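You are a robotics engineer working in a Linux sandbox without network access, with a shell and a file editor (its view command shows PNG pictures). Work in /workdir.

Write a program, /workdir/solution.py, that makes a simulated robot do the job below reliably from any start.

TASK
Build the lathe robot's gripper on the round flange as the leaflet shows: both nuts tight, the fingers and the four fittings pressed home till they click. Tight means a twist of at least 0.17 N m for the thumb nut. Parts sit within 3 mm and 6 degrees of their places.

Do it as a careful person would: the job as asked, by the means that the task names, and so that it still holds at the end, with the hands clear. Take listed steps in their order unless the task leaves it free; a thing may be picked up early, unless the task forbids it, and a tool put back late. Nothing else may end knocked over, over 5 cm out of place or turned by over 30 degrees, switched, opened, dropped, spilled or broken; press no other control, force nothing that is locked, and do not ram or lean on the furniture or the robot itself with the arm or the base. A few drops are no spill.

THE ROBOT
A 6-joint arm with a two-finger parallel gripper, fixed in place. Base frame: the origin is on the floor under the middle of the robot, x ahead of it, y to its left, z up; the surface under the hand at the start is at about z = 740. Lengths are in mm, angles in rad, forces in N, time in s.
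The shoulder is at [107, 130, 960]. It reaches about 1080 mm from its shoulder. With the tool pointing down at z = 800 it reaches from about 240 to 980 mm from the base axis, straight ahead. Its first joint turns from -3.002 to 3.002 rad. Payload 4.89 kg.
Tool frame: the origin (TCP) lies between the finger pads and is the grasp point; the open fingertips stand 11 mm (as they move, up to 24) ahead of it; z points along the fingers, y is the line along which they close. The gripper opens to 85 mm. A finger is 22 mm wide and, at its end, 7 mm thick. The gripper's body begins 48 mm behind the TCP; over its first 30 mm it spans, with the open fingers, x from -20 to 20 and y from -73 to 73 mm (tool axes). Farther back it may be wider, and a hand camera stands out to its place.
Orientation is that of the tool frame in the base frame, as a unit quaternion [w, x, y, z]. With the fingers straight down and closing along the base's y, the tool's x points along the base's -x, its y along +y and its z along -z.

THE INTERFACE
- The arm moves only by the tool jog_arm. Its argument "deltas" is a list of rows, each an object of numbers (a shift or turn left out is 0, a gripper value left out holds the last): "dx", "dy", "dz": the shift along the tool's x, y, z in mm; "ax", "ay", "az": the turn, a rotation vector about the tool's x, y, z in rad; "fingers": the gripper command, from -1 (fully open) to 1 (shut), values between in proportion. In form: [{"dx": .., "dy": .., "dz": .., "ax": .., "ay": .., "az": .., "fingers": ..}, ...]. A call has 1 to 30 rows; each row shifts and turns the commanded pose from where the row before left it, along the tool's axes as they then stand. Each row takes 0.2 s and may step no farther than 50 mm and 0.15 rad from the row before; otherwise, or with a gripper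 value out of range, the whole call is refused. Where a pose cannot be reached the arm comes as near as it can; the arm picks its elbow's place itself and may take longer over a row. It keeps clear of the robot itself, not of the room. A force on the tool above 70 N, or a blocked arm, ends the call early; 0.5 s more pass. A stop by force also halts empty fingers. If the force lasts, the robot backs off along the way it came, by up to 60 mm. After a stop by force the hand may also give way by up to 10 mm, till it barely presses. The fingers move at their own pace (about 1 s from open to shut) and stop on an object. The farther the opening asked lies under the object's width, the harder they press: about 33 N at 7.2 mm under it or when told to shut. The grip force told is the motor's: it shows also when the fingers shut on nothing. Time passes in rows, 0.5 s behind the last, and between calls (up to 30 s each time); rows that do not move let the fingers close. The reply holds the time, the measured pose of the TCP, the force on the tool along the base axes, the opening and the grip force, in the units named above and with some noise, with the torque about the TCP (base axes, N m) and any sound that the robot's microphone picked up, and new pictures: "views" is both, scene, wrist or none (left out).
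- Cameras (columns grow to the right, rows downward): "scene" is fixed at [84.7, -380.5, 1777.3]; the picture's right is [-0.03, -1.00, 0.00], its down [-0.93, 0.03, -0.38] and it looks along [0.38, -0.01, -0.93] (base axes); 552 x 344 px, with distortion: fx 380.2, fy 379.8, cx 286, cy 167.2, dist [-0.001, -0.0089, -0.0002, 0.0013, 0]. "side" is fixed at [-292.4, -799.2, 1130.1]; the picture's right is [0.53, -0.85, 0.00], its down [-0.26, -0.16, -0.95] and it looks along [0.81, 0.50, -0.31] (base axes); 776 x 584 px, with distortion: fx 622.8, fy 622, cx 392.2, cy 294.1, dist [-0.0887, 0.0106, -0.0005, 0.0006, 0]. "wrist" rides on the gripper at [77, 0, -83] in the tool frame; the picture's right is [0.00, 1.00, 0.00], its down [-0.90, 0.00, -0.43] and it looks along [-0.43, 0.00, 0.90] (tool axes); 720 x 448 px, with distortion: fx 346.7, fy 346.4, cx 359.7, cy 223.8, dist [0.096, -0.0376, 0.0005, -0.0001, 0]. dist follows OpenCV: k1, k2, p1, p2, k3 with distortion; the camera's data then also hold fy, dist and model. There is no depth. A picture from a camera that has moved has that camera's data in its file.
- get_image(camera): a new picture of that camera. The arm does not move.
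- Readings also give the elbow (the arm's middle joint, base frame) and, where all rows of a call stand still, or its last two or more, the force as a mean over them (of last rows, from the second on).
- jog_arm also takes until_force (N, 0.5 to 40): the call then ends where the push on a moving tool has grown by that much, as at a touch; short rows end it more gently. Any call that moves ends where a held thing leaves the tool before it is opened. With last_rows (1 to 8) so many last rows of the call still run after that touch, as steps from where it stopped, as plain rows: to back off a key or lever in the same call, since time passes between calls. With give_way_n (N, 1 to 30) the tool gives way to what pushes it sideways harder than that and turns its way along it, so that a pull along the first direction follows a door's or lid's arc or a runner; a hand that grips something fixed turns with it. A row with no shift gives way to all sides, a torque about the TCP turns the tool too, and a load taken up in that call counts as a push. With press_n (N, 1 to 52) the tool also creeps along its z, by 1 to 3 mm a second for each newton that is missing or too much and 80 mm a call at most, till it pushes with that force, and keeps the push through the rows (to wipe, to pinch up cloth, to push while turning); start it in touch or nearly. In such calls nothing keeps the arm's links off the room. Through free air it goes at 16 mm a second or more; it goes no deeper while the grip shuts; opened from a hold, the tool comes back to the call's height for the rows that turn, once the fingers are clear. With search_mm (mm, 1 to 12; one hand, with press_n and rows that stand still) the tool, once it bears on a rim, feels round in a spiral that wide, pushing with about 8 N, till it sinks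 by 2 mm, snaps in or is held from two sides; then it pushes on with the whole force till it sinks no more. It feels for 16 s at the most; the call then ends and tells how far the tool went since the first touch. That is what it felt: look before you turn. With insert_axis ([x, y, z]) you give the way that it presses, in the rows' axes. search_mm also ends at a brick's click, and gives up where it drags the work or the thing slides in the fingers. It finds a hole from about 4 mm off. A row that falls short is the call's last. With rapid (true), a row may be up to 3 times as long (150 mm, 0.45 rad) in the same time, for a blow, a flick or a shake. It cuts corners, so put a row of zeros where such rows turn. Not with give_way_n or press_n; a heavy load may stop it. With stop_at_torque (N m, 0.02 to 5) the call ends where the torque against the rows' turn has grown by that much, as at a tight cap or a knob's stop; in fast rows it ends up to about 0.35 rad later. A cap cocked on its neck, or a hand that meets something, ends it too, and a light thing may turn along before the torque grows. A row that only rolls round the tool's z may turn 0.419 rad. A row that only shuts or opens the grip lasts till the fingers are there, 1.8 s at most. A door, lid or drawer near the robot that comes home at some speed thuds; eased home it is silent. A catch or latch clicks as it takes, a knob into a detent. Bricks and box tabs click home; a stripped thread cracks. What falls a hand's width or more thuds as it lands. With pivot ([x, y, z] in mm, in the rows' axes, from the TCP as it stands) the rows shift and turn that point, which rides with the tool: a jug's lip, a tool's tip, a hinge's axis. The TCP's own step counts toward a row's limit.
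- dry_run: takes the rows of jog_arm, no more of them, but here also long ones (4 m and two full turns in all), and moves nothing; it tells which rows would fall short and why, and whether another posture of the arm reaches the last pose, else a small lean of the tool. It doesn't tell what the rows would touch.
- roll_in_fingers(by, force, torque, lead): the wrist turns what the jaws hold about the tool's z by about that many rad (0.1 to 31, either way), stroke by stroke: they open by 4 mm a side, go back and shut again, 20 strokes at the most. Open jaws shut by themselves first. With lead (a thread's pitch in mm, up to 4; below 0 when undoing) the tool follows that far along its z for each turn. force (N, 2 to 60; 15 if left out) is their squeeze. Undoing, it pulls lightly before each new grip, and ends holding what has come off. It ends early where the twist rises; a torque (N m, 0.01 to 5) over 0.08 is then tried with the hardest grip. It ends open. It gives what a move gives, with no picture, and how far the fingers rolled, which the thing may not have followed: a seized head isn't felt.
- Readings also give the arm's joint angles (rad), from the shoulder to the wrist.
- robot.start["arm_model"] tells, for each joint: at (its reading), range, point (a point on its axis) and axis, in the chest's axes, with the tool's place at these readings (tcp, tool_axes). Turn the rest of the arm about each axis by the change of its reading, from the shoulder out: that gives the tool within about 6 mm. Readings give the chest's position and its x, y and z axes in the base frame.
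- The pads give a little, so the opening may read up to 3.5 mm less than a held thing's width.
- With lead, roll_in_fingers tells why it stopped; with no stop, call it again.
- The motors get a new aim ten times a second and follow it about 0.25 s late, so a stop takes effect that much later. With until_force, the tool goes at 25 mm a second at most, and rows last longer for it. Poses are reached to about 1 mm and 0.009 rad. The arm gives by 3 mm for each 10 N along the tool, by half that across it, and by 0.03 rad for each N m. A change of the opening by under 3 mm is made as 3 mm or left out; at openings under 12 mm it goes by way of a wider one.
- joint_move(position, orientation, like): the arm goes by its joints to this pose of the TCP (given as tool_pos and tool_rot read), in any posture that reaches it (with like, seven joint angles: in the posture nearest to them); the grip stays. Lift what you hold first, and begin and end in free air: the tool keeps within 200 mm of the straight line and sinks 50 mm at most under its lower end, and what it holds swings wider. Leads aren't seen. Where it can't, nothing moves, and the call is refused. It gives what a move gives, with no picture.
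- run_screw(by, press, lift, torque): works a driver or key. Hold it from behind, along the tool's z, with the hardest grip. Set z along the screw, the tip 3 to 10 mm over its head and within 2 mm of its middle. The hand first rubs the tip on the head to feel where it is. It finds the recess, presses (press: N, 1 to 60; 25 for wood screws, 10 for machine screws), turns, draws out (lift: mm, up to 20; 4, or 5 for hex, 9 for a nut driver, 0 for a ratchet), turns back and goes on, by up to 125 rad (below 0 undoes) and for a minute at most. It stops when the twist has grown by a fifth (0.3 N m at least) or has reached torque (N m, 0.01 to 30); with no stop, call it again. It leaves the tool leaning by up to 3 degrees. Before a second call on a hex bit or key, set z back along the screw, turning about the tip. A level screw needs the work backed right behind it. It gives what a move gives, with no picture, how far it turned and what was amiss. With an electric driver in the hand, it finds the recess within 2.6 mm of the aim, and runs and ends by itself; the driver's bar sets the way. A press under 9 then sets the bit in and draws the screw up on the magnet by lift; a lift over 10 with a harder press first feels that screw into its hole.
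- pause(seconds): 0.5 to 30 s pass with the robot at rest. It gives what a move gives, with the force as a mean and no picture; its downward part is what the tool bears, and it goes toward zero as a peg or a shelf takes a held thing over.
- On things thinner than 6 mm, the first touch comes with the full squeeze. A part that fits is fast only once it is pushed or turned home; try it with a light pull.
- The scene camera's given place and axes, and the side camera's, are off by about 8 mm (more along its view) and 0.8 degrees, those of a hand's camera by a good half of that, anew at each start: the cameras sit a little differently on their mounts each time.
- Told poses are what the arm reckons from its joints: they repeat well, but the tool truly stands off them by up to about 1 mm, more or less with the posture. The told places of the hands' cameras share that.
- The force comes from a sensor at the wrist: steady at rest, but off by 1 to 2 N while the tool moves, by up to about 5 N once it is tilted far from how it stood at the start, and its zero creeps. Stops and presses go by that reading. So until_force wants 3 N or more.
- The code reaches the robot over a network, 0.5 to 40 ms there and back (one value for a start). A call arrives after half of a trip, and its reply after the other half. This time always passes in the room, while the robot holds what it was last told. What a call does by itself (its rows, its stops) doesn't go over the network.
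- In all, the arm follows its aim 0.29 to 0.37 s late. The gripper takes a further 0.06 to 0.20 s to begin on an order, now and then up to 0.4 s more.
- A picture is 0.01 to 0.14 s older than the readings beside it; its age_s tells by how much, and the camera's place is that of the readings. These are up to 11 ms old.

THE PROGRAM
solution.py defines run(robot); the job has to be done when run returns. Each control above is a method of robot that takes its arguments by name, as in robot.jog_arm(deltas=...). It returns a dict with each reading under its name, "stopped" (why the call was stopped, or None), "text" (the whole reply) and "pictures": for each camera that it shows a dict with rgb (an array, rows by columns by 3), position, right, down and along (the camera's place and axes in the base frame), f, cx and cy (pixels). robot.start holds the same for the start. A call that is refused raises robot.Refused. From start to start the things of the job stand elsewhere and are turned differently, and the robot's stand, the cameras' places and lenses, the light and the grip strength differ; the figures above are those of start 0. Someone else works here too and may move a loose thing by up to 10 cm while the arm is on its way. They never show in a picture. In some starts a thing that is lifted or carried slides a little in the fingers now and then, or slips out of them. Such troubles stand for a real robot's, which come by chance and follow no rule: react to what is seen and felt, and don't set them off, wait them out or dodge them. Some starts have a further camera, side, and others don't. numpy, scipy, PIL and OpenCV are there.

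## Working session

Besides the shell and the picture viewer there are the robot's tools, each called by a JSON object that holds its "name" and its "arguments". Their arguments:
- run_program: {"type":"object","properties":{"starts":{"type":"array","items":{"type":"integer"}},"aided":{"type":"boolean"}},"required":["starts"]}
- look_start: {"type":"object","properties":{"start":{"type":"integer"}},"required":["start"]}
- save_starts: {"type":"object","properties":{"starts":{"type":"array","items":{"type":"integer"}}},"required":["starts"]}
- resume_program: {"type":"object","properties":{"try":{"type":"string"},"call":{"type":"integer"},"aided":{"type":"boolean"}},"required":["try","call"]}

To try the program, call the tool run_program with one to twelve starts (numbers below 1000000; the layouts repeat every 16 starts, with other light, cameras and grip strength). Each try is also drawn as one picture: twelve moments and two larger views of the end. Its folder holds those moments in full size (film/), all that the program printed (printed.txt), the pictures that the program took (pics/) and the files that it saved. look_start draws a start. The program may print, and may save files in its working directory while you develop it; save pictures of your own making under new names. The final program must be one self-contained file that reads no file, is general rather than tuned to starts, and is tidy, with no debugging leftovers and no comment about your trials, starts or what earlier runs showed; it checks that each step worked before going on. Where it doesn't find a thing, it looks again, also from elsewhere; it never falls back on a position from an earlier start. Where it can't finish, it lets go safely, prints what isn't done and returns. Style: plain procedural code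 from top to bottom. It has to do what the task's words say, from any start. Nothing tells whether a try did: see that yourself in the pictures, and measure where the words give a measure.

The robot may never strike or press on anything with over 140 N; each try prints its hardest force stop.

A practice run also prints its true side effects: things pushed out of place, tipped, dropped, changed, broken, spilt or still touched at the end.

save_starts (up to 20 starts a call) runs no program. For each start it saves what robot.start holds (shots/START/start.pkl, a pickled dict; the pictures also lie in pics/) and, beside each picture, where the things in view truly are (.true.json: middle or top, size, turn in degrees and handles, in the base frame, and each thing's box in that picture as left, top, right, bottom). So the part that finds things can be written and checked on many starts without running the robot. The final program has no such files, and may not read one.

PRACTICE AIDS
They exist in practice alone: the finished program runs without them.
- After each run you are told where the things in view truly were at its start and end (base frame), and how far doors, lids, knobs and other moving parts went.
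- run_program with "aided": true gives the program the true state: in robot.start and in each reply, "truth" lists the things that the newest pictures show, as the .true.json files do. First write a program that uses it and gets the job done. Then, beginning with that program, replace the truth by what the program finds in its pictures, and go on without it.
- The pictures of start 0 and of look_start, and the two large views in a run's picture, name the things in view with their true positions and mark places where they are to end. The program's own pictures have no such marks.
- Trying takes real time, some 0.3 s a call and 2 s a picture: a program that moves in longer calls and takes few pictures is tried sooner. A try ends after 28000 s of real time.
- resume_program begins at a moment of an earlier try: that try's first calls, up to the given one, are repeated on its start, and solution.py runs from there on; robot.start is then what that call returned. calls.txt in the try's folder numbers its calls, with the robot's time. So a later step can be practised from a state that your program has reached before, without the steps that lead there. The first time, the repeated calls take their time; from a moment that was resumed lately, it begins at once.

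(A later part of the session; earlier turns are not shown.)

```bash
cd /workdir; cat src/h_build.py; cat dev/hooks.py dev/lib.py dev/pics.py
```

```text
# ---------------------------------------------------------------- putting in place

# The steps in the leaflet's order: the part, its seat on the flange (x, y, z, turn), and how far above it the way in begins.
STEPS = [(kind, (x, y, -12.5, 0), 12.5) for kind, (x, y) in PORTS.items()] + [
    ('spring', (0, 0, 0, 0), 6), ('housing', (0, 0, 0, 0), 76), ('piston', (0, 0, 14, 0), 16), ('jaw guide', (0, 0, 30, 0), 46),
    ('wedge', (0, 0, 36, 0), 18), ('jaw', (21, 0, 36, 0), 18), ('jaw', (-21, 0, 36, np.pi), 18), ('cover', (0, 0, 54, 0), 24),
    ('nut', (52, 0, 62, 0), 14), ('nut', (-52, 0, 62, 0), 14), ('finger', (23.4, 0, 63, 0), 15), ('finger', (-23.4, 0, 63, np.pi), 15),
    ('pad', (17.6, 0, 83, 0), 28), ('pad', (-17.6, 0, 83, np.pi), 28)]
DROP = {'wedge': 9.5}  # the fingers do not fit into the guide, so the wedge slides the last of its way
DOWN = {'wedge': 11, 'nut': 8, 'finger': 5}  # how high over its seat a part may stop and yet be in; 2.5 for the others
SUNK = {'piston': 9, 'wedge': 15, 'jaw': 16.5, **dict.fromkeys(PORTS, 12.6)}  # how much of a seated part is out of sight
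CLICKING = (*PORTS, 'finger')
TWIST = 0.25  # N m


def built():
    return [t for t in S['things'] if t.get('built')]


def foot_over(seat):
    return (tool_pose() @ S['held']['pose'])[2, 3] - seat[2, 3]


def press(force, **options):
    jog([S['aim']] * 10, press_n=force, insert_axis=list(map(float, -S['aim'][2, :3])), **options)


def line_up(seat, depth):
    """Hold the part over its seat and look at both. Returns the seat as the hand camera sees it from there."""
    held = S['held']
    travel(raised(seat @ inv(held['pose']), depth + 25))
    view = photo()
    follow_held(view)
    for thing in built() + [dict(kind=held['kind'], pose=view['tool'] @ held['pose'])]:
        view['clear'][outline(view, thing['kind'], thing['pose'], 3)] = 0
    x, found = fit(SHAPES['flange'], [view], lambda x: [inv(frame([*x, 0]) @ S['flange']) @ view['cam']], np.zeros(2), (4, 3, 2, 2), 3.0)
    log('  # flange', x, found)  #DEV
    return frame([*x, 0]) @ seat if found > 0.3 and norm(x) < 2.5 else seat


def lower(kind, seat, depth, width):
    """Lower the held part into its seat, feeling round where it catches. Returns whether it went in."""
    T, down = seat @ inv(S['held']['pose']), DOWN.get(kind, 2.5)
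    settle(raised(T, depth + 3))
    move(raised(T, DROP.get(kind, -1.5)), until_force=6)
    log('foot', foot_over(seat), (inv(seat) @ tool_pose() @ S['held']['pose'])[:2, 3])  #DEV
    for _ in range(2):
        if foot_over(seat) > down:
            press(10, search_mm=width)
            log('searched', foot_over(seat), (inv(seat) @ tool_pose() @ S['held']['pose'])[:2, 3])  #DEV
    return foot_over(seat) < down + (3.5 if kind == 'nut' else 1.2)


def click_home(clicks):
    """Press the held part till it clicks; where nothing is heard, a light pull tells whether it is fast."""
    for force in (28, 40):
        press(force)
        if S['clicks'] > clicks:
            return True
    move(tool_pose())
    fast = move(raised(S['aim'], 6), until_force=4)
    log('NO CLICK; fast', fast)  #DEV
    if fast:
        press(28)
    return bool(fast)


def roll(angle, **options):
    S['held'] = None
    reply = heard(S['robot'].roll_in_fingers(by=angle, force=15, lead=float(np.sign(angle)), **options))
    S['aim'], S['opening'] = tool_pose(), reply['grip_width']
    return reply['stopped'] or ''


def tighten(seat, grip):
    """Run a nut down its stud till it takes the twist. Returns whether it did."""
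    T = raised(seat @ grip['tool'], min(foot_over(seat), 6) if S['held'] else 0)
    if norm(swing(T[:3, 2], S['aim'][:3, 2])) > 0.03:
        S['held'] = None
        open_to(grip['opening'])
        settle(T)
    return any('rose to the torque' in roll(31, torque=TWIST) for _ in range(6))


def put(kind, seat, depth):
    """Bring the held part home and let go of it."""
    grip = S['held']['grip']
    for width in (3, 4, 6):
        seen, clicks = line_up(seat, depth), S['clicks']
        if lower(kind, seen, depth, width) and (kind not in CLICKING or click_home(clicks)):
            if kind == 'nut' and not tighten(seen, grip):
                let_go(grip)
                raise Trouble('a nut did not become tight')
            let_go(grip)
            return
        log('RETRY', kind)  #DEV
        move(raised(tool_pose(), depth + 10 - foot_over(seat)))
    raise Trouble('the %s did not go into its place' % kind)


def part_over(kind, seat):
    """The pose of the part that is seen in or over a seat, or None. A second view is taken unless it is plainly home."""
    model = dict(SHAPES[kind], edges=SHAPES[kind]['edges'][SHAPES[kind]['edges'][:, 2] >= SUNK.get(kind, 0)])
    views = [photo()]
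    for second in (False, True):
        if second:
            views.append(look_at(apply(seat, [0, 0, model['top']]), yaw_of(S['flange']) + np.pi / 2, 60, 170))
        start = search(model, views, [raised(seat, h) for h in range(-2, 80)], 1, 1)[0]
        x, found = fit(model, views, lambda x: [inv(frame(x * [0.3, 0.3, 1]) @ start) @ v['cam'] for v in views],
                       np.zeros(3), (4, 3, 2, 2), 20.0)
        pose = frame(x * [0.3, 0.3, 1]) @ start
        show('done', kind, views, pose, found, (pose - seat)[2, 3].round(1))  #DEV
        if found > 0.4 and (second or (pose - seat)[2, 3] < 3):
            return pose
    return None


def build_in(kind, seat, depth):
    """One step of the leaflet: fetch a part, bring it home, and see that it is there."""
    for _ in range(6):
        fastened = False
        try:
            if not S['held']:
                fetch(kind, seat)
            grip = S['held']['grip']
            seat = best_seating(kind, seat, grip)[1]
            put(kind, seat, depth)
            fastened = True
        except Slipped:
            held, spot = S['held'], (tool_pose() @ S['held']['pose'])[:3, 3]
            log('SLIPPED', held['kind'], apply(inv(S['flange']), spot), (inv(S['flange']) @ held['source'])[:3, 3])  #DEV
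            grip = held['grip']
            let_go(grip)
            if norm((spot - seat[:3, 3])[:2]) > 15:
                look_round(held['kind'], np.r_[spot[:2], S['table']])
                log_things()  #DEV
                continue
        pose = seat if fastened and kind in CLICKING else part_over(kind, seat)
        if pose is None:
            look_round(kind, seat[:3, 3])
        elif (pose - seat)[2, 3] < 3.5 and (fastened or kind not in (*CLICKING, 'nut')):
            S['things'].append(dict(kind=kind, pose=seat, fixed=True, built=True, grip=grip))
            return
        else:
            log('TAKE AGAIN', kind)  #DEV
            take_out(dict(kind=kind, pose=pose), grip, fastened)
    raise Trouble('the %s is not in its place' % kind)


def return_to(thing, grip):
    """Bring the open fingers round a part on the flange. Returns whether they got there."""
    open_to(grip['opening'])
    travel(backed(thing['pose'] @ grip['tool'], grip['reach'] + 20))
    return slide_in(thing['pose'] @ grip['tool'], grip)


def take_out(thing, grip, fastened):
    """Take a part again that stands too high over its seat; a nut is undone first."""
    if return_to(thing, grip):
        if fastened and thing['kind'] == 'nut':
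            roll(-19)
            thing['pose'] = tool_pose() @ inv(grip['tool'])
        grasp(thing, grip)


def try_nut(nut):
    """Tightening the second nut may have eased the first."""
    if not (return_to(nut, nut['grip']) and tighten(nut['pose'], nut['grip'])):
        raise Trouble('a nut did not become tight')
    let_go(nut['grip'])


def stand_clear():
    """Put down what is in the hand, where it came from, and take the hand away from the work."""
    try:
        if S['held']:
            set_down(S['held']['source'])
    except Slipped:
        S['held'] = None
    if 'spots' in S:
        look_over(0, 0, elevation=65, distance=400)


def run(robot):
    chest = np.array(robot.start['chest position'], float)
    S.update({'robot': robot, 'reply': robot.start, 'table': 740.0, 'correction': np.eye(4), 'held': None, 'things': [], 'clicks': 0,
              'off centre': [], 'opening': robot.start['grip_width'], 'shoulder': chest + robot.start['arm_model']['point'][0]})
    S['aim'] = tool_pose()
    S['mount'] = inv(S['aim']) @ make_view(robot.start['pictures']['wrist'])['told']
    try:
        get_bearings()
        for kind, place, depth in STEPS:
            log('STEP', kind)  #DEV
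            build_in(kind, S['flange'] @ upright(*place), depth)
            if [t['kind'] for t in built()[-2:]] == ['nut', 'nut']:
                try_nut(built()[-2])
        print('The gripper is built.')
    except (Trouble, robot.Refused) as trouble:
        log('TROUBLE', trouble)  #DEV
        print('Not done: %s. Still to fit: %s.' % (trouble, ', '.join(step[0] for step in STEPS[len(built()):])))
    except Exception:  #DEV
        import traceback; log(traceback.format_exc()); print('CRASH')  #DEV
    try:
        stand_clear()
    except (Trouble, robot.Refused) as trouble:
        print('The hand could not be taken clear: %s.' % trouble)
    finish_log()  #DEV


import pickle, time, re
np.set_printoptions(suppress=True, precision=2, linewidth=200, legacy='1.25')
LOG = dict(lines=[], tiles=[], n=0, views=[], t0=time.time())
def log(*a):
    LOG['lines'].append(' '.join(str(round(float(x), 2)) if isinstance(x, (float, np.floating)) else str(x) for x in a))
    with open('log.txt', 'a') as f: f.write(LOG['lines'][-1] + '\n')
def extra(reply):
    known = ('t:', 'tool_pos', 'tool_rot', 'wrist_force', 'torque', 'grip_width', 'grip_force', 'joint angles', 'elbow', 'chest', 'mean force', 'stopped', 'picture', 'wrist', 'scene', 'joints allow')
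    return ' | '.join(l for l in reply['text'].split('\n') if l.strip() and not l.strip().lower().startswith(known))[:400]
def log_things():
    for t in S['things']:
        R = inv(S['flange']) @ t['pose']
        log('thing', t['kind'], R[:3, 3].round(1), round(np.degrees(yaw_of(R))), R[2, 2].round(1), t.get('mark', 0.0))
def keep(view):
    LOG['n'] += 1
    view['n'] = LOG['n']
    log('photo', LOG['n'])
    pic = dict(view['picture']); pic['rgb'] = cv2.imencode('.png', pic['rgb'])[1]
    state = {k: S[k] for k in ('table', 'correction', 'mount', 'flange', 'white', 'held', 'opening', 'shoulder', 'aim', 'spots', 'off centre') if k in S}
    state['things'] = [{k: v for k, v in t.items() if k != 'view'} for t in S['things']]
    if state.get('held'): state['held'] = {k: v for k, v in state['held'].items() if k != 'view'}
    with open('views.pkl', 'ab') as f: pickle.dump((LOG['n'], pic, view['width'], state), f)
def show(tag, kind, views, pose, found, *more):
    R = inv(S['flange']) @ pose
    log('  #', tag, kind, views[-1].get('n'), R[:3, 3].round(2), round(np.degrees(yaw_of(R)), 1), 'found', float(found), *more)
    size = 190
    for view in views:
        _, uv, n, _ = seen_edges(SHAPES[kind], view, inv(pose) @ view['cam'])
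        if len(uv) < 5: continue
        c = (uv.min(0) + uv.max(0)) / 2; half = (uv.max(0) - uv.min(0)).max() / 2 + 16
        k = size / (2 * half)
        M = np.array([[-k, 0, size / 2 + k * c[0]], [0, -k, size / 2 + k * c[1]]])
        im = cv2.warpAffine(view['rgb'][:, :, ::-1].astype(np.uint8), M, (size, size), flags=cv2.INTER_CUBIC)
        for p in (uv @ M[:, :2].T + M[:, 2])[::2]: cv2.circle(im, (int(p[0] * 16), int(p[1] * 16)), 8, (255, 0, 255), -1, cv2.LINE_AA, 4)
        cv2.putText(im, '%s %s %s %.2f' % (view.get('n'), tag, kind[:6], found), (2, 12), 0, 0.4, (0, 255, 255), 1)
        LOG['tiles'].append(im)
def finish_log():
    log('END', S['reply']['t'], 'real', round(time.time() - LOG['t0']))
    T = LOG['tiles']
    for i in range(0, len(T), 60):
        ims = T[i:i + 60]
        while len(ims) % 10: ims.append(ims[0] * 0)
        cv2.imwrite('sheet%d.jpg' % (i // 60), np.vstack([np.hstack(ims[j:j + 10]) for j in range(0, len(ims), 10)]))
def ranks():
    r = S.pop('ranks', [[]])
    return [' '.join('%s/%.1f/%d:%.2f' % (t['kind'][:6], t['pose'][2, 2], np.degrees(yaw_of(t['pose'])), t['mark']) for t in x) for x in r[-3:]]
import pickle,glob,sys,json,os,time
exec(''.join(open(f).read() for f in sorted(glob.glob('/workdir/src/[a-z]_*.py'))))
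np.set_printoptions(suppress=True,linewidth=200,precision=2)
def data(s):
    return pickle.load(open(f'/workdir/runs/00{6 if s<8 else 7}_start{s}/data.pkl','rb'))
def truth(s):
    out={}
    for f in glob.glob(f'/workdir/shots/{s}/pics/*.true.json'):
        j=json.load(open(f))
        for t in (j if isinstance(j,list) else j.get('things',j)):
            out[(t['name'],tuple(t.get('middle',t.get('top'))))]=t
    return list(out.values())
def grid(ims,cols,name):
    ims=list(ims)
    while len(ims)%cols: ims.append(ims[0]*0)
    cv2.imwrite(name,np.vstack([np.hstack(ims[i:i+cols]) for i in range(0,len(ims),cols)]))
def truth(s):
    out={}
    for f in glob.glob(f'/workdir/shots/{s}/pics/*.true.json'):
        for t in json.load(open(f))['things']: out[(t['name'],tuple(t['centre']))]=t
    return list(out.values())
def overlay(model,views,pose,size=200,pad=12,text=None):
    out=[]
    for view in views:
        _,uv,n,_=seen_edges(model,view,inv(pose)@view['cam'])
        if len(uv)<5: continue
        c=(uv.min(0)+uv.max(0))/2; half=(uv.max(0)-uv.min(0)).max()/2+pad
        k=size/(2*half)
        M=np.array([[-k,0,size/2+k*c[0]],[0,-k,size/2+k*c[1]]])
        im=cv2.warpAffine(view['rgb'][:,:,::-1].astype(np.uint8),M,(size,size),flags=cv2.INTER_CUBIC)
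        for p in uv@M[:,:2].T+M[:,2]: cv2.circle(im,(int(p[0]*16),int(p[1]*16)),10,(255,0,255),-1,cv2.LINE_AA,4)
        if text: cv2.putText(im,text,(2,12),0,0.4,(0,255,255),1)
        out.append(im)
    return out
def setup(s):
    d=data(s);F,C,M=pickle.load(open('/workdir/dev/cals.pkl','rb'))[s]
    S.clear();S.update(table=F[2,3]-36,correction=C,mount=M,flange=F)
    return [make_view(v[1],v[3]) for v in d['views']]
def setup(s):
    d=data(s);F,C,M=pickle.load(open('/workdir/dev/cals.pkl','rb'))[s]
    S.clear();S.update(table=F[2,3]-36,correction=C,mount=M,flange=F,things=[])
    V=[make_view(v[1],v[3]) for v in d['views']]
    S['white']=np.mean([np.median(chroma(sample(v['rgb'],project(v,v['cam'],apply(F,circle(60,0)))[None]))[0],0) for v in V[:8]],0)
    return V
def load(run):
    out={}
    with open(f'/workdir/runs/{run}/views.pkl','rb') as f:
        while True:
            try: n,pic,w,st=pickle.load(f)
            except EOFError: return out
            out[n]=(pic,w,st)
def restore(V,n):
    pic,w,st=V[n];S.clear();S.update(st)
    v=make_view(dict(pic,rgb=cv2.imdecode(pic['rgb'],1)),w);v['tool']=v['told']@inv(S['mount']);v['n']=n
    return v
def log(*a): pass
def show(*a): pass
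def bgr(v): return np.ascontiguousarray(v['picture']['rgb'][::-1,::-1,::-1])
def ranks(): return ''
from lib import *
ims=[]
for a in sys.argv[1:]:
    run,ns=a.split(':');V=load(run)
    for n in map(int,ns.split(',')):
        n=n if n>0 else max(V)+1+n
        im=bgr(restore(V,n));cv2.putText(im,f'{run} {n}',(4,440),0,0.6,(0,255,255),1)
        ims.append(cv2.resize(im,None,fx=0.8,fy=0.8,interpolation=cv2.INTER_AREA))
grid(ims,min(3,len(ims)),'/workdir/dev/o.png')
```

```bash
cd /workdir; tail -40 runs/013_start23/log.txt | cut -c1-260; cat runs/013_start23/printed.txt
```

```text
    109.4 [ 608.2 -370.8  813.8] [-6.1, 5.5, 28.8] 13.9  heard: snap
    110.3 [ 608.2 -370.7  813.8] [0.6, -2.3, 2.5] 13.9  
    111.3 [ 607.5 -369.8  812.9] [-0.5, -0.1, 0.4] 22.3  
    112.4 [ 606.9 -369.1  862.3] [-0.8, -0.3, -0.7] 22.3  
STEP brass nozzle
    113.2 [ 607.1 -369.1  871. ] [-0.3, -0.2, -0.5] 22.3  
    115.8 [ 494.7 -518.2  871.3] [-0.2, -0.2, -0.1] 22.3  
photo 19
  # first brass nozzle 19 [217.37  84.74 -31.  ] -180.0 found 0.9 ['finger/0.0/-49:0.22 jaw/-0.3/-49:0.20 finger/-0.2/131:0.20']
    119.2 [ 494.7 -518.2  871.3] [-0.2, -0.2, -0.1] 22.3  
    120.4 [ 500.1 -526.   870.6] [-0.7, -0.4, -0.4] 22.3  
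    121.3 [ 499.8 -525.5  869.9] [-0.5, -0.4, -0.4] 22.3  
photo 20
  # last brass nozzle 20 [217.53  84.93 -31.  ] -179.9 found 0.67 ['finger/0.0/-49:0.22 jaw/-0.3/-49:0.20 finger/-0.2/131:0.20', 'spring/1.0/0:0.10 jaw/-0.1/98:0.07 piston/0.0/1:0.05', 'spring/1.0/0:0.08 piston/0.0/41:0.05 spring/0.0/41:0.05']
    126.9 [ 499.5 -525.6  849.5] [-0.4, -0.1, -0.1] 22.3  
    129.6 [ 500.1 -525.7  798.2] [-0.1, -0.2, 0.0] 22.3  
    130.4 [ 500.1 -525.6  798.4] [-0.4, -0.2, -0.1] 22.3  
    131.7 [ 500.1 -525.6  798.4] [-0.1, -0.2, 0.1] 12.0  
    132.6 [ 500.  -525.6  828.9] [-0.6, -0.2, 1.2] 11.5  
    134.1 [ 499.9 -525.7  898.9] [-0.4, -0.1, -0.9] 11.2  
    136.1 [ 653.9 -325.6  898.5] [-0.6, -0.9, -1.0] 11.2  
    137.3 [ 653.8 -326.3  859.6] [-0.5, -0.1, -0.4] 11.2 stopped in row 2: the force on the tool passed its limit at  stops so far: 1, the hardest at 70 N
TROUBLE the arm was stopped on its way
    138.5 [ 654.1 -326.2  905.4] [-0.8, -0.5, -1.3] 11.2  stops so far: 1, the hardest at 70 N
    140.5 [ 499.7 -525.8  905.4] [-0.4, 0.0, -0.6] 11.2  stops so far: 1, the hardest at 70 N
    141.8 [ 500.5 -526.3  829.4] [-0.9, 1.1, 10.4] 11.2  stops so far: 1, the hardest at 70 N
photo 21
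  # hand brass nozzle 21 [217.07  81.86 -11.2 ] -179.8 found 0.3 [-0.1  0.  11.4] 6.8
    142.9 [ 501.1 -527.9  829.2] [-3.3, 4.1, 52.3] 11.5  stops so far: 1, the hardest at 70 N
    143.8 [ 500.2 -525.4  803.1] [-1.0, 1.0, -4.9] 11.5 stopped in row 1: the force on the tool passed its limit at  stops so far: 2, the hardest at 83 N
    144.6 [ 502.6 -529.2  827.4] [-0.4, -0.3, -1.1] 11.5  stops so far: 2, the hardest at 83 N
    145.5 [ 500.3 -526.1  804. ] [1.2, -2.2, -0.5] 11.5  stops so far: 2, the hardest at 83 N
    147.0 [ 500.4 -526.2  802.5] [0.0, -0.7, -0.1] 11.5 stopped in row 5: the force on the tool changed by as much a stops so far: 2, the hardest at 83 N
set down at [-0.23 -0.52  4.1 ] [ 0.09 -0.11 -0.22]
    148.2 [ 500.4 -526.2  802.5] [-0.3, -0.5, -0.3] 20.8  stops so far: 2, the hardest at 83 N
    149.3 [ 500.6 -526.2  869.2] [-0.7, -0.4, -0.9] 20.8  stops so far: 2, the hardest at 83 N
    150.8 [ 500.1 -525.7 1018.7] [-0.3, -0.3, -0.6] 20.8  stops so far: 2, the hardest at 83 N
    153.0 [ 527.3 -245.3 1018.6] [-0.8, -0.5, -0.4] 20.8  stops so far: 2, the hardest at 83 N
photo 22
END 153.0 real 192
Not done: the arm was stopped on its way. Still to fit: brass nozzle, red valve, blue valve, spring, housing, piston, jaw guide, wedge, jaw, jaw, cover, nut, nut, finger, finger, pad, pad.
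```

```bash
cd /workdir; grep -n "STEP\|SLIPPED\|GONE\|SHIFT\|RETRY\|NOT AS\|TAKE AGAIN\|NO CLICK\|BAD WIDTH\|END\|TROUBLE\|set down\|# " runs/013_start20/log.txt | tail -30 | cut -c1-260; ls runs/013_start20
```

```text
134:  # last red valve 23 [306.48 233.52 -36.  ] 134.4 found 0.61 ['housin/0.0/-44:0.16 housin/1.0/134:0.09 cover/1.0/134:-0.01', 'spring/1.0/0:0.05 jaw/1.0/-120:0.05 jaw/0.0/-48:0.04', 'red va/1.0/-1:0.59 red va/0.0/-51:0.16 red va/-1.0/179:0.15']
147:  # hand red valve 24 [500.84 -39.16 -10.81] 120.3 found 0.54 [-0.4 -0.1 -0.8] -1.9
151:set down at [ 0.17 -0.48  0.9 ] [-0.01 -0.35  0.09]
157:  # first red valve 25 [500.17 -40.57 -36.  ] 135.1 found 0.74 ['spring/0.0/134:0.07 piston/0.0/-42:0.04 spring/1.0/0:0.03', 'red va/1.0/0:0.74']
162:  # last red valve 26 [500.43 -40.09 -36.  ] 134.6 found 0.73 ['housin/1.0/134:0.02 housin/0.0/-45:0.02 cover/1.0/46:-0.02', 'spring/0.0/134:0.07 piston/0.0/-42:0.04 spring/1.0/0:0.03', 'red va/1.0/0:0.66 red va/0.0/112:0.21 red va/-1.0/-179:0.12']
174:  # hand red valve 27 [ 31.46 -52.05  25.23] 165.0 found 0.81 [-0.  -0.1 -0.1] -0.7
175:  # flange [0.08 0.04] 0.71
183:STEP blue valve
188:  # first blue valve 28 [ 21.85 141.7  -36.  ] 135.4 found 0.68 ['blue v/1.0/0:0.68']
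193:  # last blue valve 29 [ 21.54 141.64 -36.  ] 134.9 found 0.65 ['blue v/1.0/0:0.64 blue v/0.0/136:0.18 blue v/-1.0/179:0.12']
204:  # hand blue valve 30 [-31.63 -51.97  25.61] 135.0 found 0.73 [-0.  -0.1 -1.2] -1.1
205:  # flange [-0.1  0.1] 0.71
213:STEP spring
217:  # first spring 31 [-100.51  -86.85  -36.  ] 135.1 found 0.68 ['spring/1.0/0:0.68 spring/0.0/-90:0.36 jaw/1.0/151:0.22']
222:  # last spring 32 [-100.42  -87.03  -36.  ] 134.6 found 0.66 ['spring/1.0/0:0.66 spring/0.0/44:0.29 jaw/1.0/59:0.17', 'jaw/1.0/-169:-0.02 finger/1.0/104:-0.04 spring/1.0/0:-0.04']
232:  # hand spring 33 [-0.7   1.82 31.24] -179.4 found 0.62 [-0.   0.1  0.2] -13.9
233:  # flange [-0.2  -0.26] 0.57
240:  # done spring 34 [-0.69  0.8  -1.9 ] 180.0 found 0.51 -1.9
241:STEP housing
246:  # first housing 35 [-373.93    3.41  -36.  ] 156.0 found 0.87 ['housin/1.0/20:0.87 cover/1.0/22:0.18', 'housin/1.0/134:0.11 housin/0.0/134:0.10 cover/1.0/134:0.08']
247:SHIFT housing 56 [-400. -200.  -36.] 1.0 [12.03 12.03]
252:  # last housing 36 [-373.8     3.51  -36.  ] 156.0 found 0.79 ['housin/1.0/134:0.11 housin/0.0/134:0.10 cover/1.0/134:0.08', 'finger/-0.2/105:0.04 piston/0.0/-43:-0.00 jaw/0.0/46:-0.00', 'piston/1.0/0:0.03 jaw/1.0/-135:0.02 piston/0.0/124:-0.01']
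263:  # hand housing 37 [-400.01 -199.57  -10.59] 125.9 found 0.71 [-0.1  0.  -0.3] -0.3
267:set down at [ 0.23  0.08 -0.1 ] [ 0.15 -0.02 -0.13]
280:GONE housing
334:GONE housing
351:GONE housing
381:GONE housing
397:TROUBLE the housing was not found
401:END 528.0 real 477
calls.txt
film
film.png
log.txt
pics
printed.txt
sheet0.jpg
solution.py
views.pkl
```

```bash
cd /workdir; for s in 18 19 21 22 26 31; do echo == $s; grep "SLIPPED\|GONE\|SHIFT\|DRAG\|RETRY\|NOT AS\|TAKE AGAIN\|NO CLICK\|BAD WIDTH\|END\|TROUBLE\|set down\|searched" runs/013_start$s/log.txt | cut -c1-160; done
```

```text
== 18
searched 0.7 [0.32 0.1 ]
searched 0.93 [0.11 0.39]
searched 0.6 [-0.36  0.3 ]
SHIFT spring 21.5 [-480.  -80.  -36.] 1.0 [12.03 12.03]
set down at [ 0.24 -0.16 -0.  ] [ 0.27 -0.06 -0.  ]
searched -0.3 [ 0.38 -1.8 ]
searched 0.0 [ 0.41 -0.96]
BAD WIDTH 0.0
GONE nut
SHIFT pad 26 [460.  20. -36.] 1.0 [12.03 12.03]
set down at [-0.05 -0.24 -0.2 ] [-0.07 -0.1  -0.12]
searched -0.59 [ 0.77 -0.54]
searched -0.37 [0.51 0.27]
END 1077.8 real 924
== 19
searched 0.71 [-0.49  1.15]
searched 1.01 [0.04 0.6 ]
NOT AS IT WAS jaw guide
NOT AS IT WAS jaw guide
NOT AS IT WAS jaw guide
SHIFT jaw guide 56 [-240.    -80.    -12.45] -1.0 [0.81 0.81]
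set down at [0.83 0.08 0.1 ] [0.08 0.27 0.03]
END 1082.2 real 925
== 21
searched 0.92 [1.42 0.53]
searched 0.71 [0.59 0.88]
searched 0.5 [ 0.67 -0.04]
searched -0.1 [-0.32  1.89]
searched -0.09 [ 1.46 -1.67]
SHIFT finger 24 [-240.   60.  -36.] 1.0 [0.81 0.81]
set down at [-0.08 -0.15 -0.1 ] [-0.05 -0.08  0.01]
searched 0.9 [-2.83 -1.03]
SHIFT pad 18.3 [ 240. -180.  -36.] 1.0 [0.81 0.81]
set down at [ 0.5  -0.05  0.1 ] [-0.05 -0.32  0.03]
searched 22.09 [-2.81  2.33]
searched -0.08 [-0.94 -0.25]
searched 0.05 [ 0.62 -0.67]
END 1072.5 real 979
== 22
searched 0.25 [-0.01 -0.84]
searched 0.91 [0.59 0.41]
searched -1.0 [-2.62  1.39]
SHIFT piston 10 [-260.  -60.  -36.] 1.0 [24.01 24.01]
set down at [ 0.56 -0.62  1.44] [-0.2  -0.27  0.02]
searched 0.11 [-1.63  0.43]
searched -0.59 [ 1.44 -1.12]
searched 9.3 [-4.56  1.36]
searched 0.3 [-1.42 -0.44]
searched -0.0 [ 1.11 -0.61]
searched 0.6 [-1.93  0.98]
SHIFT pad 26 [ 220. -120.  -36.] 1.0 [0.81 0.81]
set down at [-0.09  0.32 -0.57] [-0.1  -0.28 -0.04]
searched -0.37 [-3.05  2.23]
searched -0.53 [-0.19  0.06]
END 1085.9 real 1022
== 26
searched 1.12 [-0.23  0.25]
searched 0.71 [-0.24 -0.23]
searched 0.8 [-0.61  0.19]
NOT AS IT WAS jaw guide
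GONE jaw guide
searched -0.7 [-0.06  0.61]
searched -0.0 [-0.72 -0.24]
searched 5.6 [ 0.49 -0.11]
SHIFT finger 28 [480. 100. -36.] 1.0 [0.81 0.81]
set down at [0.48 0.11 0.  ] [ 0.08  0.02 -0.02]
searched 0.62 [ 0.16 -0.24]
searched 21.22 [-3.37  3.26]
searched 21.44 [-5.5   3.28]
RETRY pad
searched 19.56 [-2.87  0.52]
searched -0.52 [-4.2  -0.67]
END 1089.6 real 1053
== 31
searched 0.71 [ 0.86 -0.18]
SHIFT spring 21.5 [-380.  -40.  -36.] 1.0 [12.03 12.03]
set down at [-0.12  0.15  1.43] [0.07 0.02 0.12]
searched -0.1 [ 0.89 -1.57]
searched -0.1 [ 0.72 -1.43]
searched 9.2 [0.7  0.88]
SHIFT jaw 16 [440. -20. -36.] 1.0 [12.03 12.03]
set down at [-0.14  0.43  0.32] [-0.04  0.25  0.09]
SHIFT cover 56 [-240.   20.  -36.] 1.0 [0.81 0.81]
set down at [ 0.08  0.39 -0.86] [-0.15 -0.02 -0.19]
searched -0.58 [-0.48 -0.67]
END 1084.5 real 964
```

```bash
cd /workdir; export OMP_NUM_THREADS=1 OPENBLAS_NUM_THREADS=1; sed -n 241,401p runs/013_start20/log.txt | grep -v "^    " | cut -c1-200;  cd dev; python pics.py 013_start20:37,38,39,40,41,42
```

```text
STEP housing
photo 35
  # first housing 35 [-373.93    3.41  -36.  ] 156.0 found 0.87 ['housin/1.0/20:0.87 cover/1.0/22:0.18', 'housin/1.0/134:0.11 housin/0.0/134:0.10 cover/1.0/134:0.08']
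SHIFT housing 56 [-400. -200.  -36.] 1.0 [12.03 12.03]
photo 36
  # last housing 36 [-373.8     3.51  -36.  ] 156.0 found 0.79 ['housin/1.0/134:0.11 housin/0.0/134:0.10 cover/1.0/134:0.08', 'finger/-0.2/105:0.04 piston/0.0/-43:-0.00 jaw/0.0/46:-0.00', 'piston/1.0/
photo 37
  # hand housing 37 [-400.01 -199.57  -10.59] 125.9 found 0.71 [-0.1  0.  -0.3] -0.3
set down at [ 0.23  0.08 -0.1 ] [ 0.15 -0.02 -0.13]
photo 38
photo 39
photo 40
photo 41
GONE housing
photo 42
photo 43
photo 44
photo 45
photo 46
photo 47
photo 48
photo 49
photo 50
photo 51
photo 52
photo 53
photo 54
photo 55
photo 56
photo 57
photo 58
photo 59
GONE housing
photo 60
photo 61
photo 62
photo 63
photo 64
photo 65
GONE housing
photo 66
photo 67
photo 68
photo 69
photo 70
photo 71
photo 72
photo 73
photo 74
photo 75
photo 76
GONE housing
photo 77
photo 78
photo 79
photo 80
photo 81
TROUBLE the housing was not found
photo 82
END 528.0 real 477
```

View /workdir/dev/o.png

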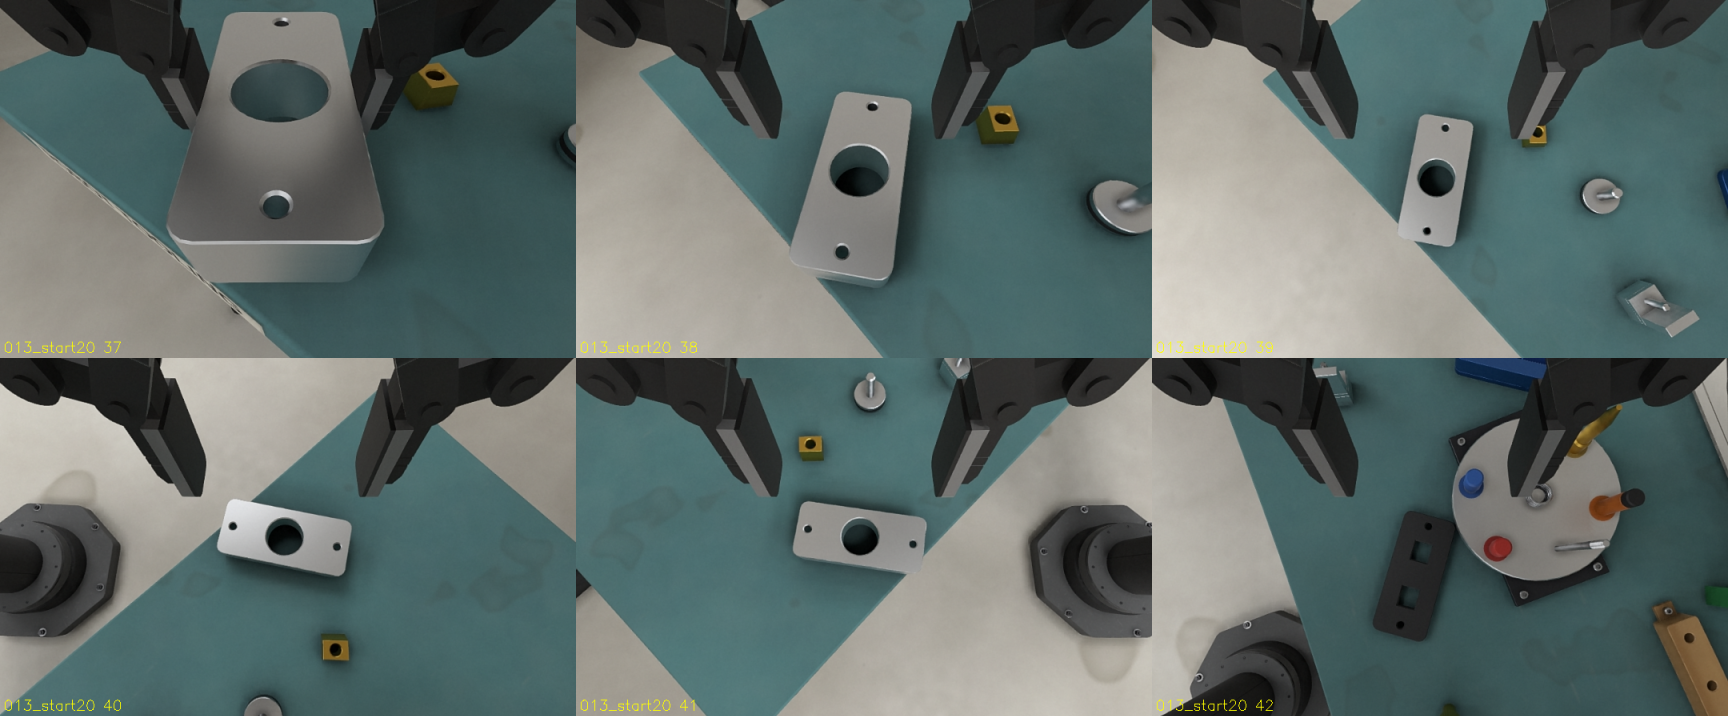

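```bash
cd /workdir; export OMP_NUM_THREADS=1 OPENBLAS_NUM_THREADS=1; cat runs/013_start23/calls.txt | tail -22 | cut -c1-400; cd dev; python pics.py 013_start23:18,20,21,22; ls ../runs/013_start23/film
```

```text
72 126.9 s jog_arm
73 129.6 s jog_arm
74 130.4 s jog_arm
75 131.7 s jog_arm
76 132.6 s jog_arm
77 134.1 s jog_arm
78 136.1 s jog_arm
79 137.3 s jog_arm
80 138.5 s jog_arm
81 140.5 s jog_arm
82 141.8 s jog_arm
83 141.8 s get_image
84 142.9 s jog_arm
85 143.8 s jog_arm
86 144.6 s jog_arm
87 145.5 s jog_arm
88 147.0 s jog_arm
89 148.2 s jog_arm
90 149.3 s jog_arm
91 150.8 s jog_arm
92 153.0 s jog_arm
93 153.1 s get_image
00_0s.png
01_14s.png
02_23s.png
03_36s.png
04_48s.png
05_82s.png
06_91s.png
07_102s.png
08_116s.png
09_134s.png
10_142s.png
11_153s.png
```

View /workdir/runs/013_start23/film.png

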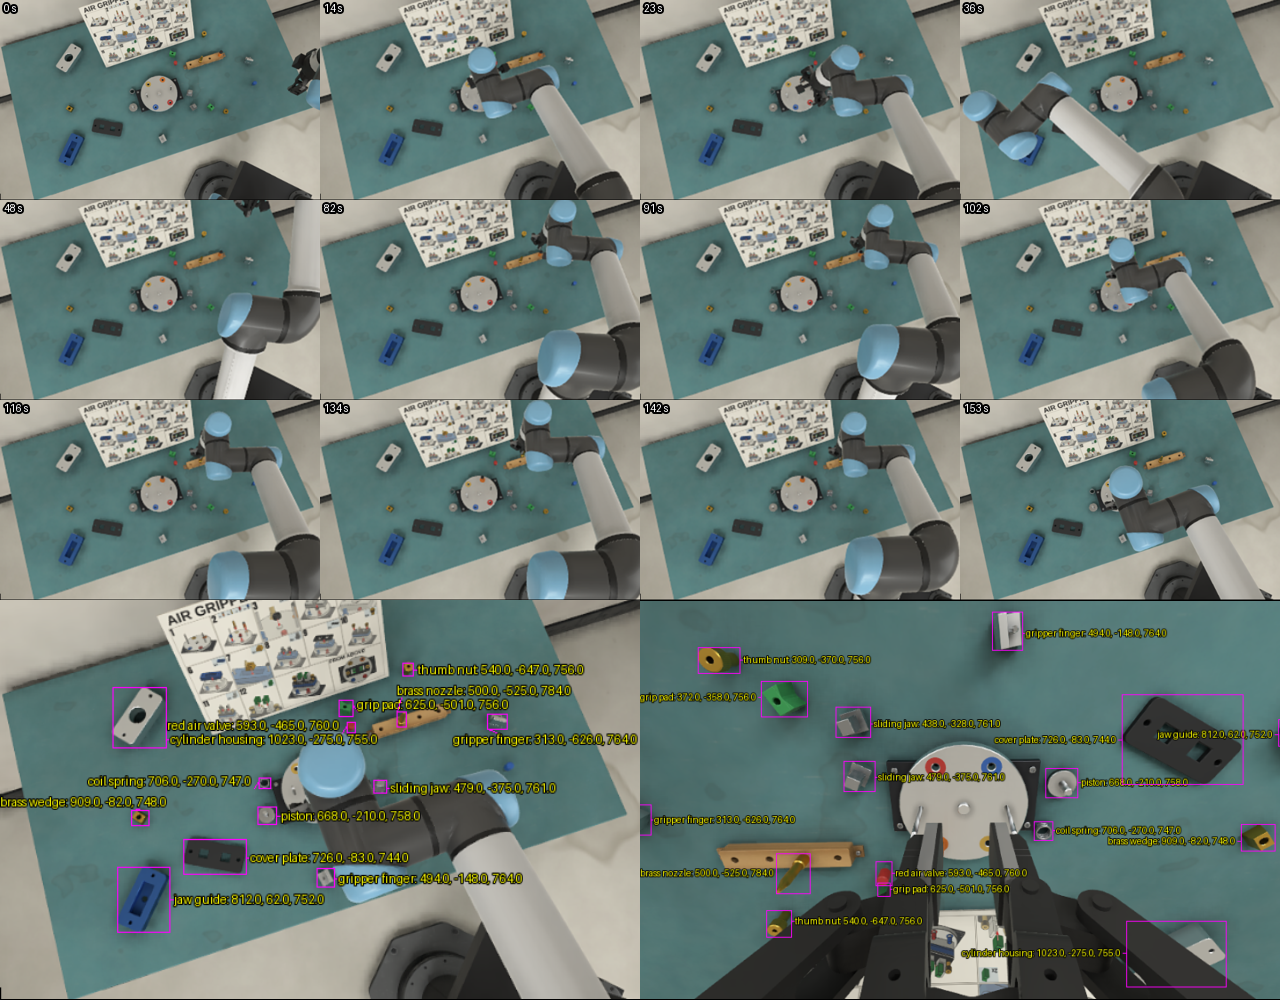

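View /workdir/dev/o.png

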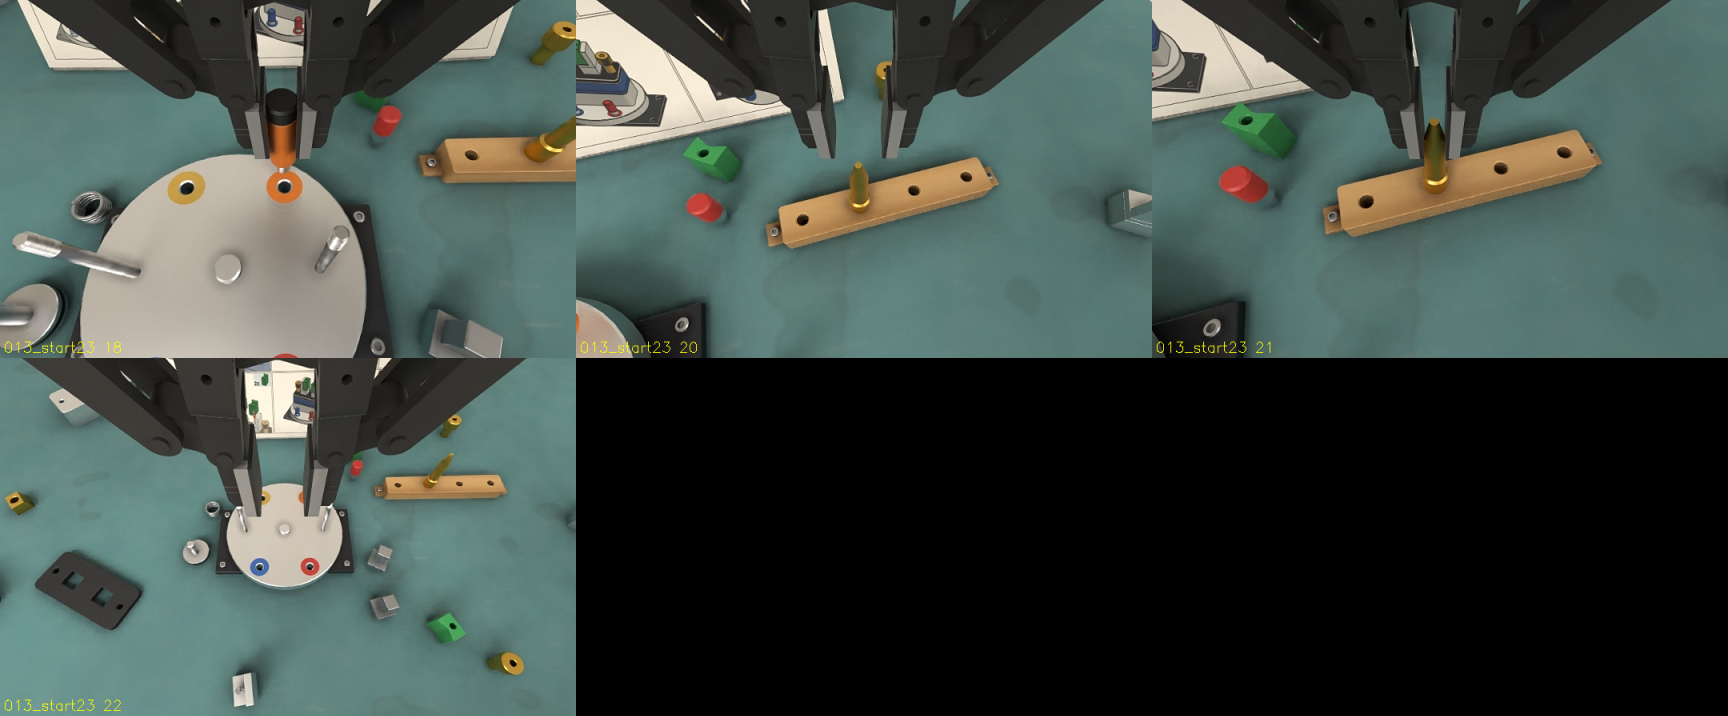

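```bash
cd /workdir; for s in 18 19 20 21 22 26 31; do echo == $s; awk '/STEP brass/,/STEP red/' runs/013_start$s/log.txt | awk '/# last/,/# flange/' | cut -c1-110; done; sed -n 60,90p runs/013_start23/log.txt | cut -c1-150
```

```text
== 18
  # last brass nozzle 20 [217.58  85.19 -31.  ] -179.9 found 0.66 ['jaw/-0.1/143:0.08 finger/1.0/143:0.07 spri
    120.8 [ 465.6 -630.4  850.1] [-0.5, -0.4, 0.2] 22.8  
    121.7 [ 464.8 -630.8  850.3] [0.2, 0.0, 0.1] 22.8  
    124.3 [ 464.7 -630.8  799.2] [-0.6, -0.3, 0.2] 22.8  
    125.2 [ 464.6 -630.6  799.4] [-0.7, -0.6, 0.3] 22.8  
    126.8 [ 464.6 -630.6  799.4] [-0.6, -0.5, 0.1] 12.0  
    127.7 [ 464.6 -630.7  829.3] [0.0, 0.3, -0.7] 12.0  
    129.1 [ 464.4 -630.1  900.6] [-0.4, -0.7, -0.2] 12.0  
    131.3 [ 616.7 -430.2  900.5] [-0.8, -0.9, 0.1] 12.0  
    132.3 [ 616.7 -430.7  855.1] [0.0, -0.2, -0.5] 12.0  
photo 21
  # hand brass nozzle 21 [-31.62  51.34  25.09] -150.0 found 0.67 [ 0.   0.1 -0.5] -0.4
  # flange [0.08 0.  ] 0.47
== 19
  # last brass nozzle 20 [217.97  84.16 -31.  ] 179.9 found 0.64 ['']
    114.3 [ 463.9 -560.5  850.4] [0.0, -0.5, -0.3] 22.8  
    117.1 [ 464.  -560.7  799.4] [0.2, 0.1, -0.2] 22.8  
    118.0 [ 464.  -560.7  799.6] [0.0, 0.4, 0.0] 22.8  
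    119.3 [ 464.  -560.7  799.6] [0.1, 0.3, 0.1] 12.0  
    120.2 [ 464.1 -560.5  828.9] [0.1, 0.5, -1.3] 12.0  
    121.5 [ 464.1 -560.7  901.1] [0.0, 0.5, -1.0] 12.0  
    123.8 [ 617.8 -360.3  901.6] [-0.4, 0.0, -0.9] 12.0  
    124.9 [ 617.8 -360.4  856.8] [0.1, 0.3, -0.7] 12.0  
photo 21
  # hand brass nozzle 21 [-32.72  52.23  25.99] -164.9 found 0.67 [-0.   0.1 -0.3] 0.0
  # flange [-0.23 -0.14] 0.47
== 20
  # last brass nozzle 20 [217.37  84.99 -31.  ] -179.9 found 0.69 ['']
    111.8 [ 605.9 -630.4  849.6] [0.5, 0.1, 0.3] 22.7  
    112.7 [ 606.8 -630.8  850.4] [0.1, 0.0, 0.0] 22.7  
    115.5 [ 607.1 -630.1  799.7] [-0.2, -0.5, 0.2] 22.7  
    116.4 [ 607.1 -630.1  799.7] [-0.2, -0.4, 0.2] 22.7  
    117.7 [ 606.7 -630.4  799.8] [-1.7, -1.4, 0.5] 12.2  
    118.6 [ 606.9 -630.5  829.8] [-0.2, -0.3, -0.8] 12.2  
    120.0 [ 606.5 -630.6  900.4] [-0.1, -0.4, -0.9] 12.2  
    122.1 [ 759.8 -431.7  901.2] [0.0, -0.5, -0.2] 12.2  
    123.2 [ 759.9 -431.3  856. ] [0.1, -0.4, -0.2] 12.2  
photo 21
  # hand brass nozzle 21 [-32.41  52.37  26.16] -165.5 found 0.66 [-0.  -0.  -1.1] -0.7
  # flange [-0.11  0.08] 0.43
== 21
  # last brass nozzle 20 [217.97  85.03 -31.  ] -179.9 found 0.68 ['jaw/1.0/-136:-0.04 finger/1.0/-120:-0.04 p
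    121.7 [ 393.2 -559.3  849.5] [0.5, 0.1, 0.1] 22.8  
    122.5 [ 393.5 -559.9  849.3] [0.5, 0.1, 0.1] 22.8  
    123.3 [ 393.3 -560.9  850.4] [0.5, -0.1, 0.1] 22.8  
    124.2 [ 393.4 -559.8  850.2] [0.4, -0.2, 0.4] 22.8  
    126.9 [ 393.1 -559.6  799. ] [0.5, 0.0, -0.1] 22.4  
    127.7 [ 393.1 -559.6  799.1] [0.5, 0.1, -0.1] 22.4  
    128.5 [ 393.9 -559.7  799. ] [0.7, 0.0, 0.0] 22.8  
    130.0 [ 393.9 -559.7  799. ] [0.6, -0.1, 0.0] 12.2  
    130.8 [ 393.7 -559.2  829.5] [0.5, 0.2, -1.0] 12.2  
    132.2 [ 393.7 -559.9  900.4] [-0.1, -0.2, -0.6] 12.2  
    134.4 [ 545.9 -359.1  900.9] [0.2, -0.1, -0.7] 12.2  
    135.5 [ 546.1 -359.9  855.6] [0.3, -0.3, -0.3] 12.2  
photo 21
  # hand brass nozzle 21 [-31.61  51.73  26.11] -150.1 found 0.57 [ 0.  -0.4 -0.7] -0.3
  # flange [-0.09  0.15] 0.51
== 22
  # last brass nozzle 20 [217.93  84.79 -31.  ] 179.9 found 0.65 ['spring/0.0/76:0.12 spring/1.0/0:0.03 jaw/-0
    128.1 [ 499.5 -666.6  849.4] [0.0, -0.2, 0.0] 22.7  
    130.7 [ 499.6 -666.4  797.9] [-0.2, -0.2, 0.5] 22.7  
    131.5 [ 499.6 -666.3  798. ] [-0.1, 0.0, 0.4] 22.7  
    132.4 [ 499.4 -666.4  798. ] [-0.2, 0.0, 0.5] 22.7  
    133.6 [ 499.6 -666.3  798. ] [0.3, 0.0, 0.5] 11.9  
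    134.4 [ 499.5 -666.2  828.1] [-0.1, -0.5, -0.6] 11.9  
    135.8 [ 499.4 -665.8  898.1] [-0.4, -0.4, -1.0] 11.9  
    137.8 [ 653.2 -466.4  897.9] [-0.4, -0.3, -0.5] 11.9  
    138.9 [ 652.4 -467.   852.9] [-0.2, -0.3, -0.3] 11.9  
photo 21
  # hand brass nozzle 21 [-30.57  52.43  23.8 ] -165.1 found 0.63 [ 0.  -0.1 -0.1] -0.8
  # flange [-0.55 -0.25] 0.44
== 26
  # last brass nozzle 20 [217.34  85.14 -31.  ] -179.9 found 0.64 ['']
    120.0 [ 500.6 -525.9  850.3] [-0.3, 0.0, 0.3] 22.9  
    120.8 [ 500.5 -526.   850.3] [-0.7, 0.5, 0.7] 22.9  
    121.7 [ 500.2 -524.7  850.5] [-0.5, 0.0, 0.1] 22.9  
    122.5 [ 501.4 -524.7  850.3] [-0.8, -0.3, 0.5] 22.9  
    125.2 [ 501.6 -524.5  798.3] [-0.8, -0.2, 0.1] 22.9  
    126.0 [ 501.6 -524.5  798.6] [-0.7, -0.2, 0.1] 22.9  
    126.8 [ 500.6 -525.7  798.9] [-0.4, 0.1, 0.1] 22.9  
    128.3 [ 500.6 -525.7  798.8] [-0.5, 0.1, 0.1] 12.1  
    129.1 [ 500.6 -525.8  828.7] [-0.7, 0.1, -1.4] 12.1  
    130.5 [ 500.3 -525.5  900.3] [-0.5, 0.2, -1.1] 12.1  
    133.4 [ 654.  -326.8  901. ] [-0.1, -0.1, -1.1] 12.1  
    134.4 [ 653.9 -327.1  856.3] [-0.7, 0.0, -0.3] 12.1  
photo 21
  # hand brass nozzle 21 [-31.68  53.74  26.61] -165.3 found 0.67 [0.  0.2 0.2] -0.4
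  # flange [0.22 0.12] 0.45
== 31
  # last brass nozzle 20 [217.65  84.98 -31.  ] -179.9 found 0.66 ['spring/0.0/75:0.01 spring/1.0/0:-0.02 jaw/
    118.7 [ 500.5 -665.7  849. ] [0.8, -0.2, 0.8] 22.4  
    119.5 [ 500.4 -665.6  849. ] [0.9, -0.1, 0.2] 22.4  
    122.1 [ 500.4 -665.7  797.7] [0.9, -0.2, 0.3] 22.4  
    122.9 [ 500.4 -665.7  797.8] [0.9, -0.3, 0.3] 22.4  
    123.8 [ 500.4 -665.7  797.8] [0.7, -0.4, 0.5] 22.4  
    124.5 [ 500.4 -665.6  798.9] [1.0, -0.1, 0.1] 22.4  
    126.0 [ 500.4 -665.6  798.9] [0.8, -0.3, 0.2] 11.9  
    126.7 [ 500.4 -665.4  828.8] [0.6, -0.5, -0.8] 11.9  
    128.1 [ 500.4 -664.9  900. ] [0.9, -0.1, -1.5] 11.9  
    130.3 [ 654.  -465.7  899.1] [0.6, 0.1, -1.2] 11.9  
    131.3 [ 653.6 -466.5  854. ] [0.8, 0.2, -0.8] 11.9  
photo 21
  # hand brass nozzle 21 [-31.71  52.86  24.72] -164.9 found 0.66 [ 0.  -0.1 -0.8] -0.7
  # flange [0.01 0.06] 0.44
thing red valve [109.7 108.2 -36. ] 135 1.0 0.72
STEP orange fitting
    75.7 [ 432.4 -581.6  974.7] [-0.7, -0.5, -0.8] 0.0  
    76.9 [ 431.2 -582.5  861.8] [-0.3, 0.0, -0.2] 0.0  
photo 16
  # first orange fitting 16 [307.37  84.79 -31.  ] -180.0 found 0.93 ['red va/1.0/0:0.72', 'housin/1.0/134:0.19 housin/0.0/-45:0.15 cover/1.0/134:0.12
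    80.2 [ 431.  -582.2  861.9] [-0.3, 0.4, -0.3] 22.8  
    81.5 [ 435.9 -589.1  861.7] [-0.6, 0.1, -0.1] 22.8  
    82.3 [ 436.  -589.4  851.3] [-0.4, -0.1, -0.1] 22.8  
photo 17
  # last orange fitting 17 [307.76  84.82 -31.  ] 180.0 found 0.7 ['spring/1.0/0:0.11 jaw/0.2/84:0.05 piston/0.0/168:0.03', 'spring/1.0/0:0.12 spring/
    91.1 [ 434.9 -589.6  830.1] [-0.5, -0.3, 0.4] 22.8  
    91.9 [ 436.2 -590.1  829.2] [-0.4, 0.4, -0.3] 22.8  
    92.8 [ 436.6 -589.1  829.2] [-0.4, 0.2, -0.7] 22.8  
    94.8 [ 436.5 -588.9  795.5] [-0.6, -0.6, -0.1] 22.8  
    95.6 [ 436.5 -588.9  795.8] [-0.5, -0.6, 0.0] 22.8  
    97.1 [ 436.5 -588.9  795.8] [-0.6, -0.5, -0.1] 13.9  
    97.9 [ 436.7 -588.5  825.3] [-0.4, -0.3, -0.5] 13.9  
    99.3 [ 435.9 -588.9  896.2] [-0.6, -0.2, -0.8] 13.9  
    101.3 [ 608.1 -370.3  896.2] [-0.4, -0.7, -1.0] 13.9  
    102.4 [ 608.1 -370.5  851.4] [-0.8, -0.3, -0.1] 13.9  
photo 18
  # hand orange fitting 18 [31.84 53.09 24.37] -150.0 found 0.76 [ 0.  -0.4  0.1] -0.9
  # flange [-0.17  0.22] 0.5
    103.5 [ 607.5 -370.   829.5] [-0.6, -0.2, -0.3] 13.9  
    104.3 [ 607.6 -370.2  829.5] [-0.3, -0.2, -0.5] 13.9  
    105.2 [ 607.7 -370.2  829.3] [-0.6, -0.1, -0.5] 13.9  
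    106.8 [ 608.1 -370.3  815.1] [-0.4, 0.5, 0.1] 13.9 stopped in row 1: the force on the tool changed by as much a 
foot 0.8 [ 0.32 -0.3 ]
    109.4 [ 608.2 -370.8  813.8] [-6.1, 5.5, 28.8] 13.9  heard: snap
    110.3 [ 608.2 -370.7  813.8] [0.6, -2.3, 2.5] 13.9  
```

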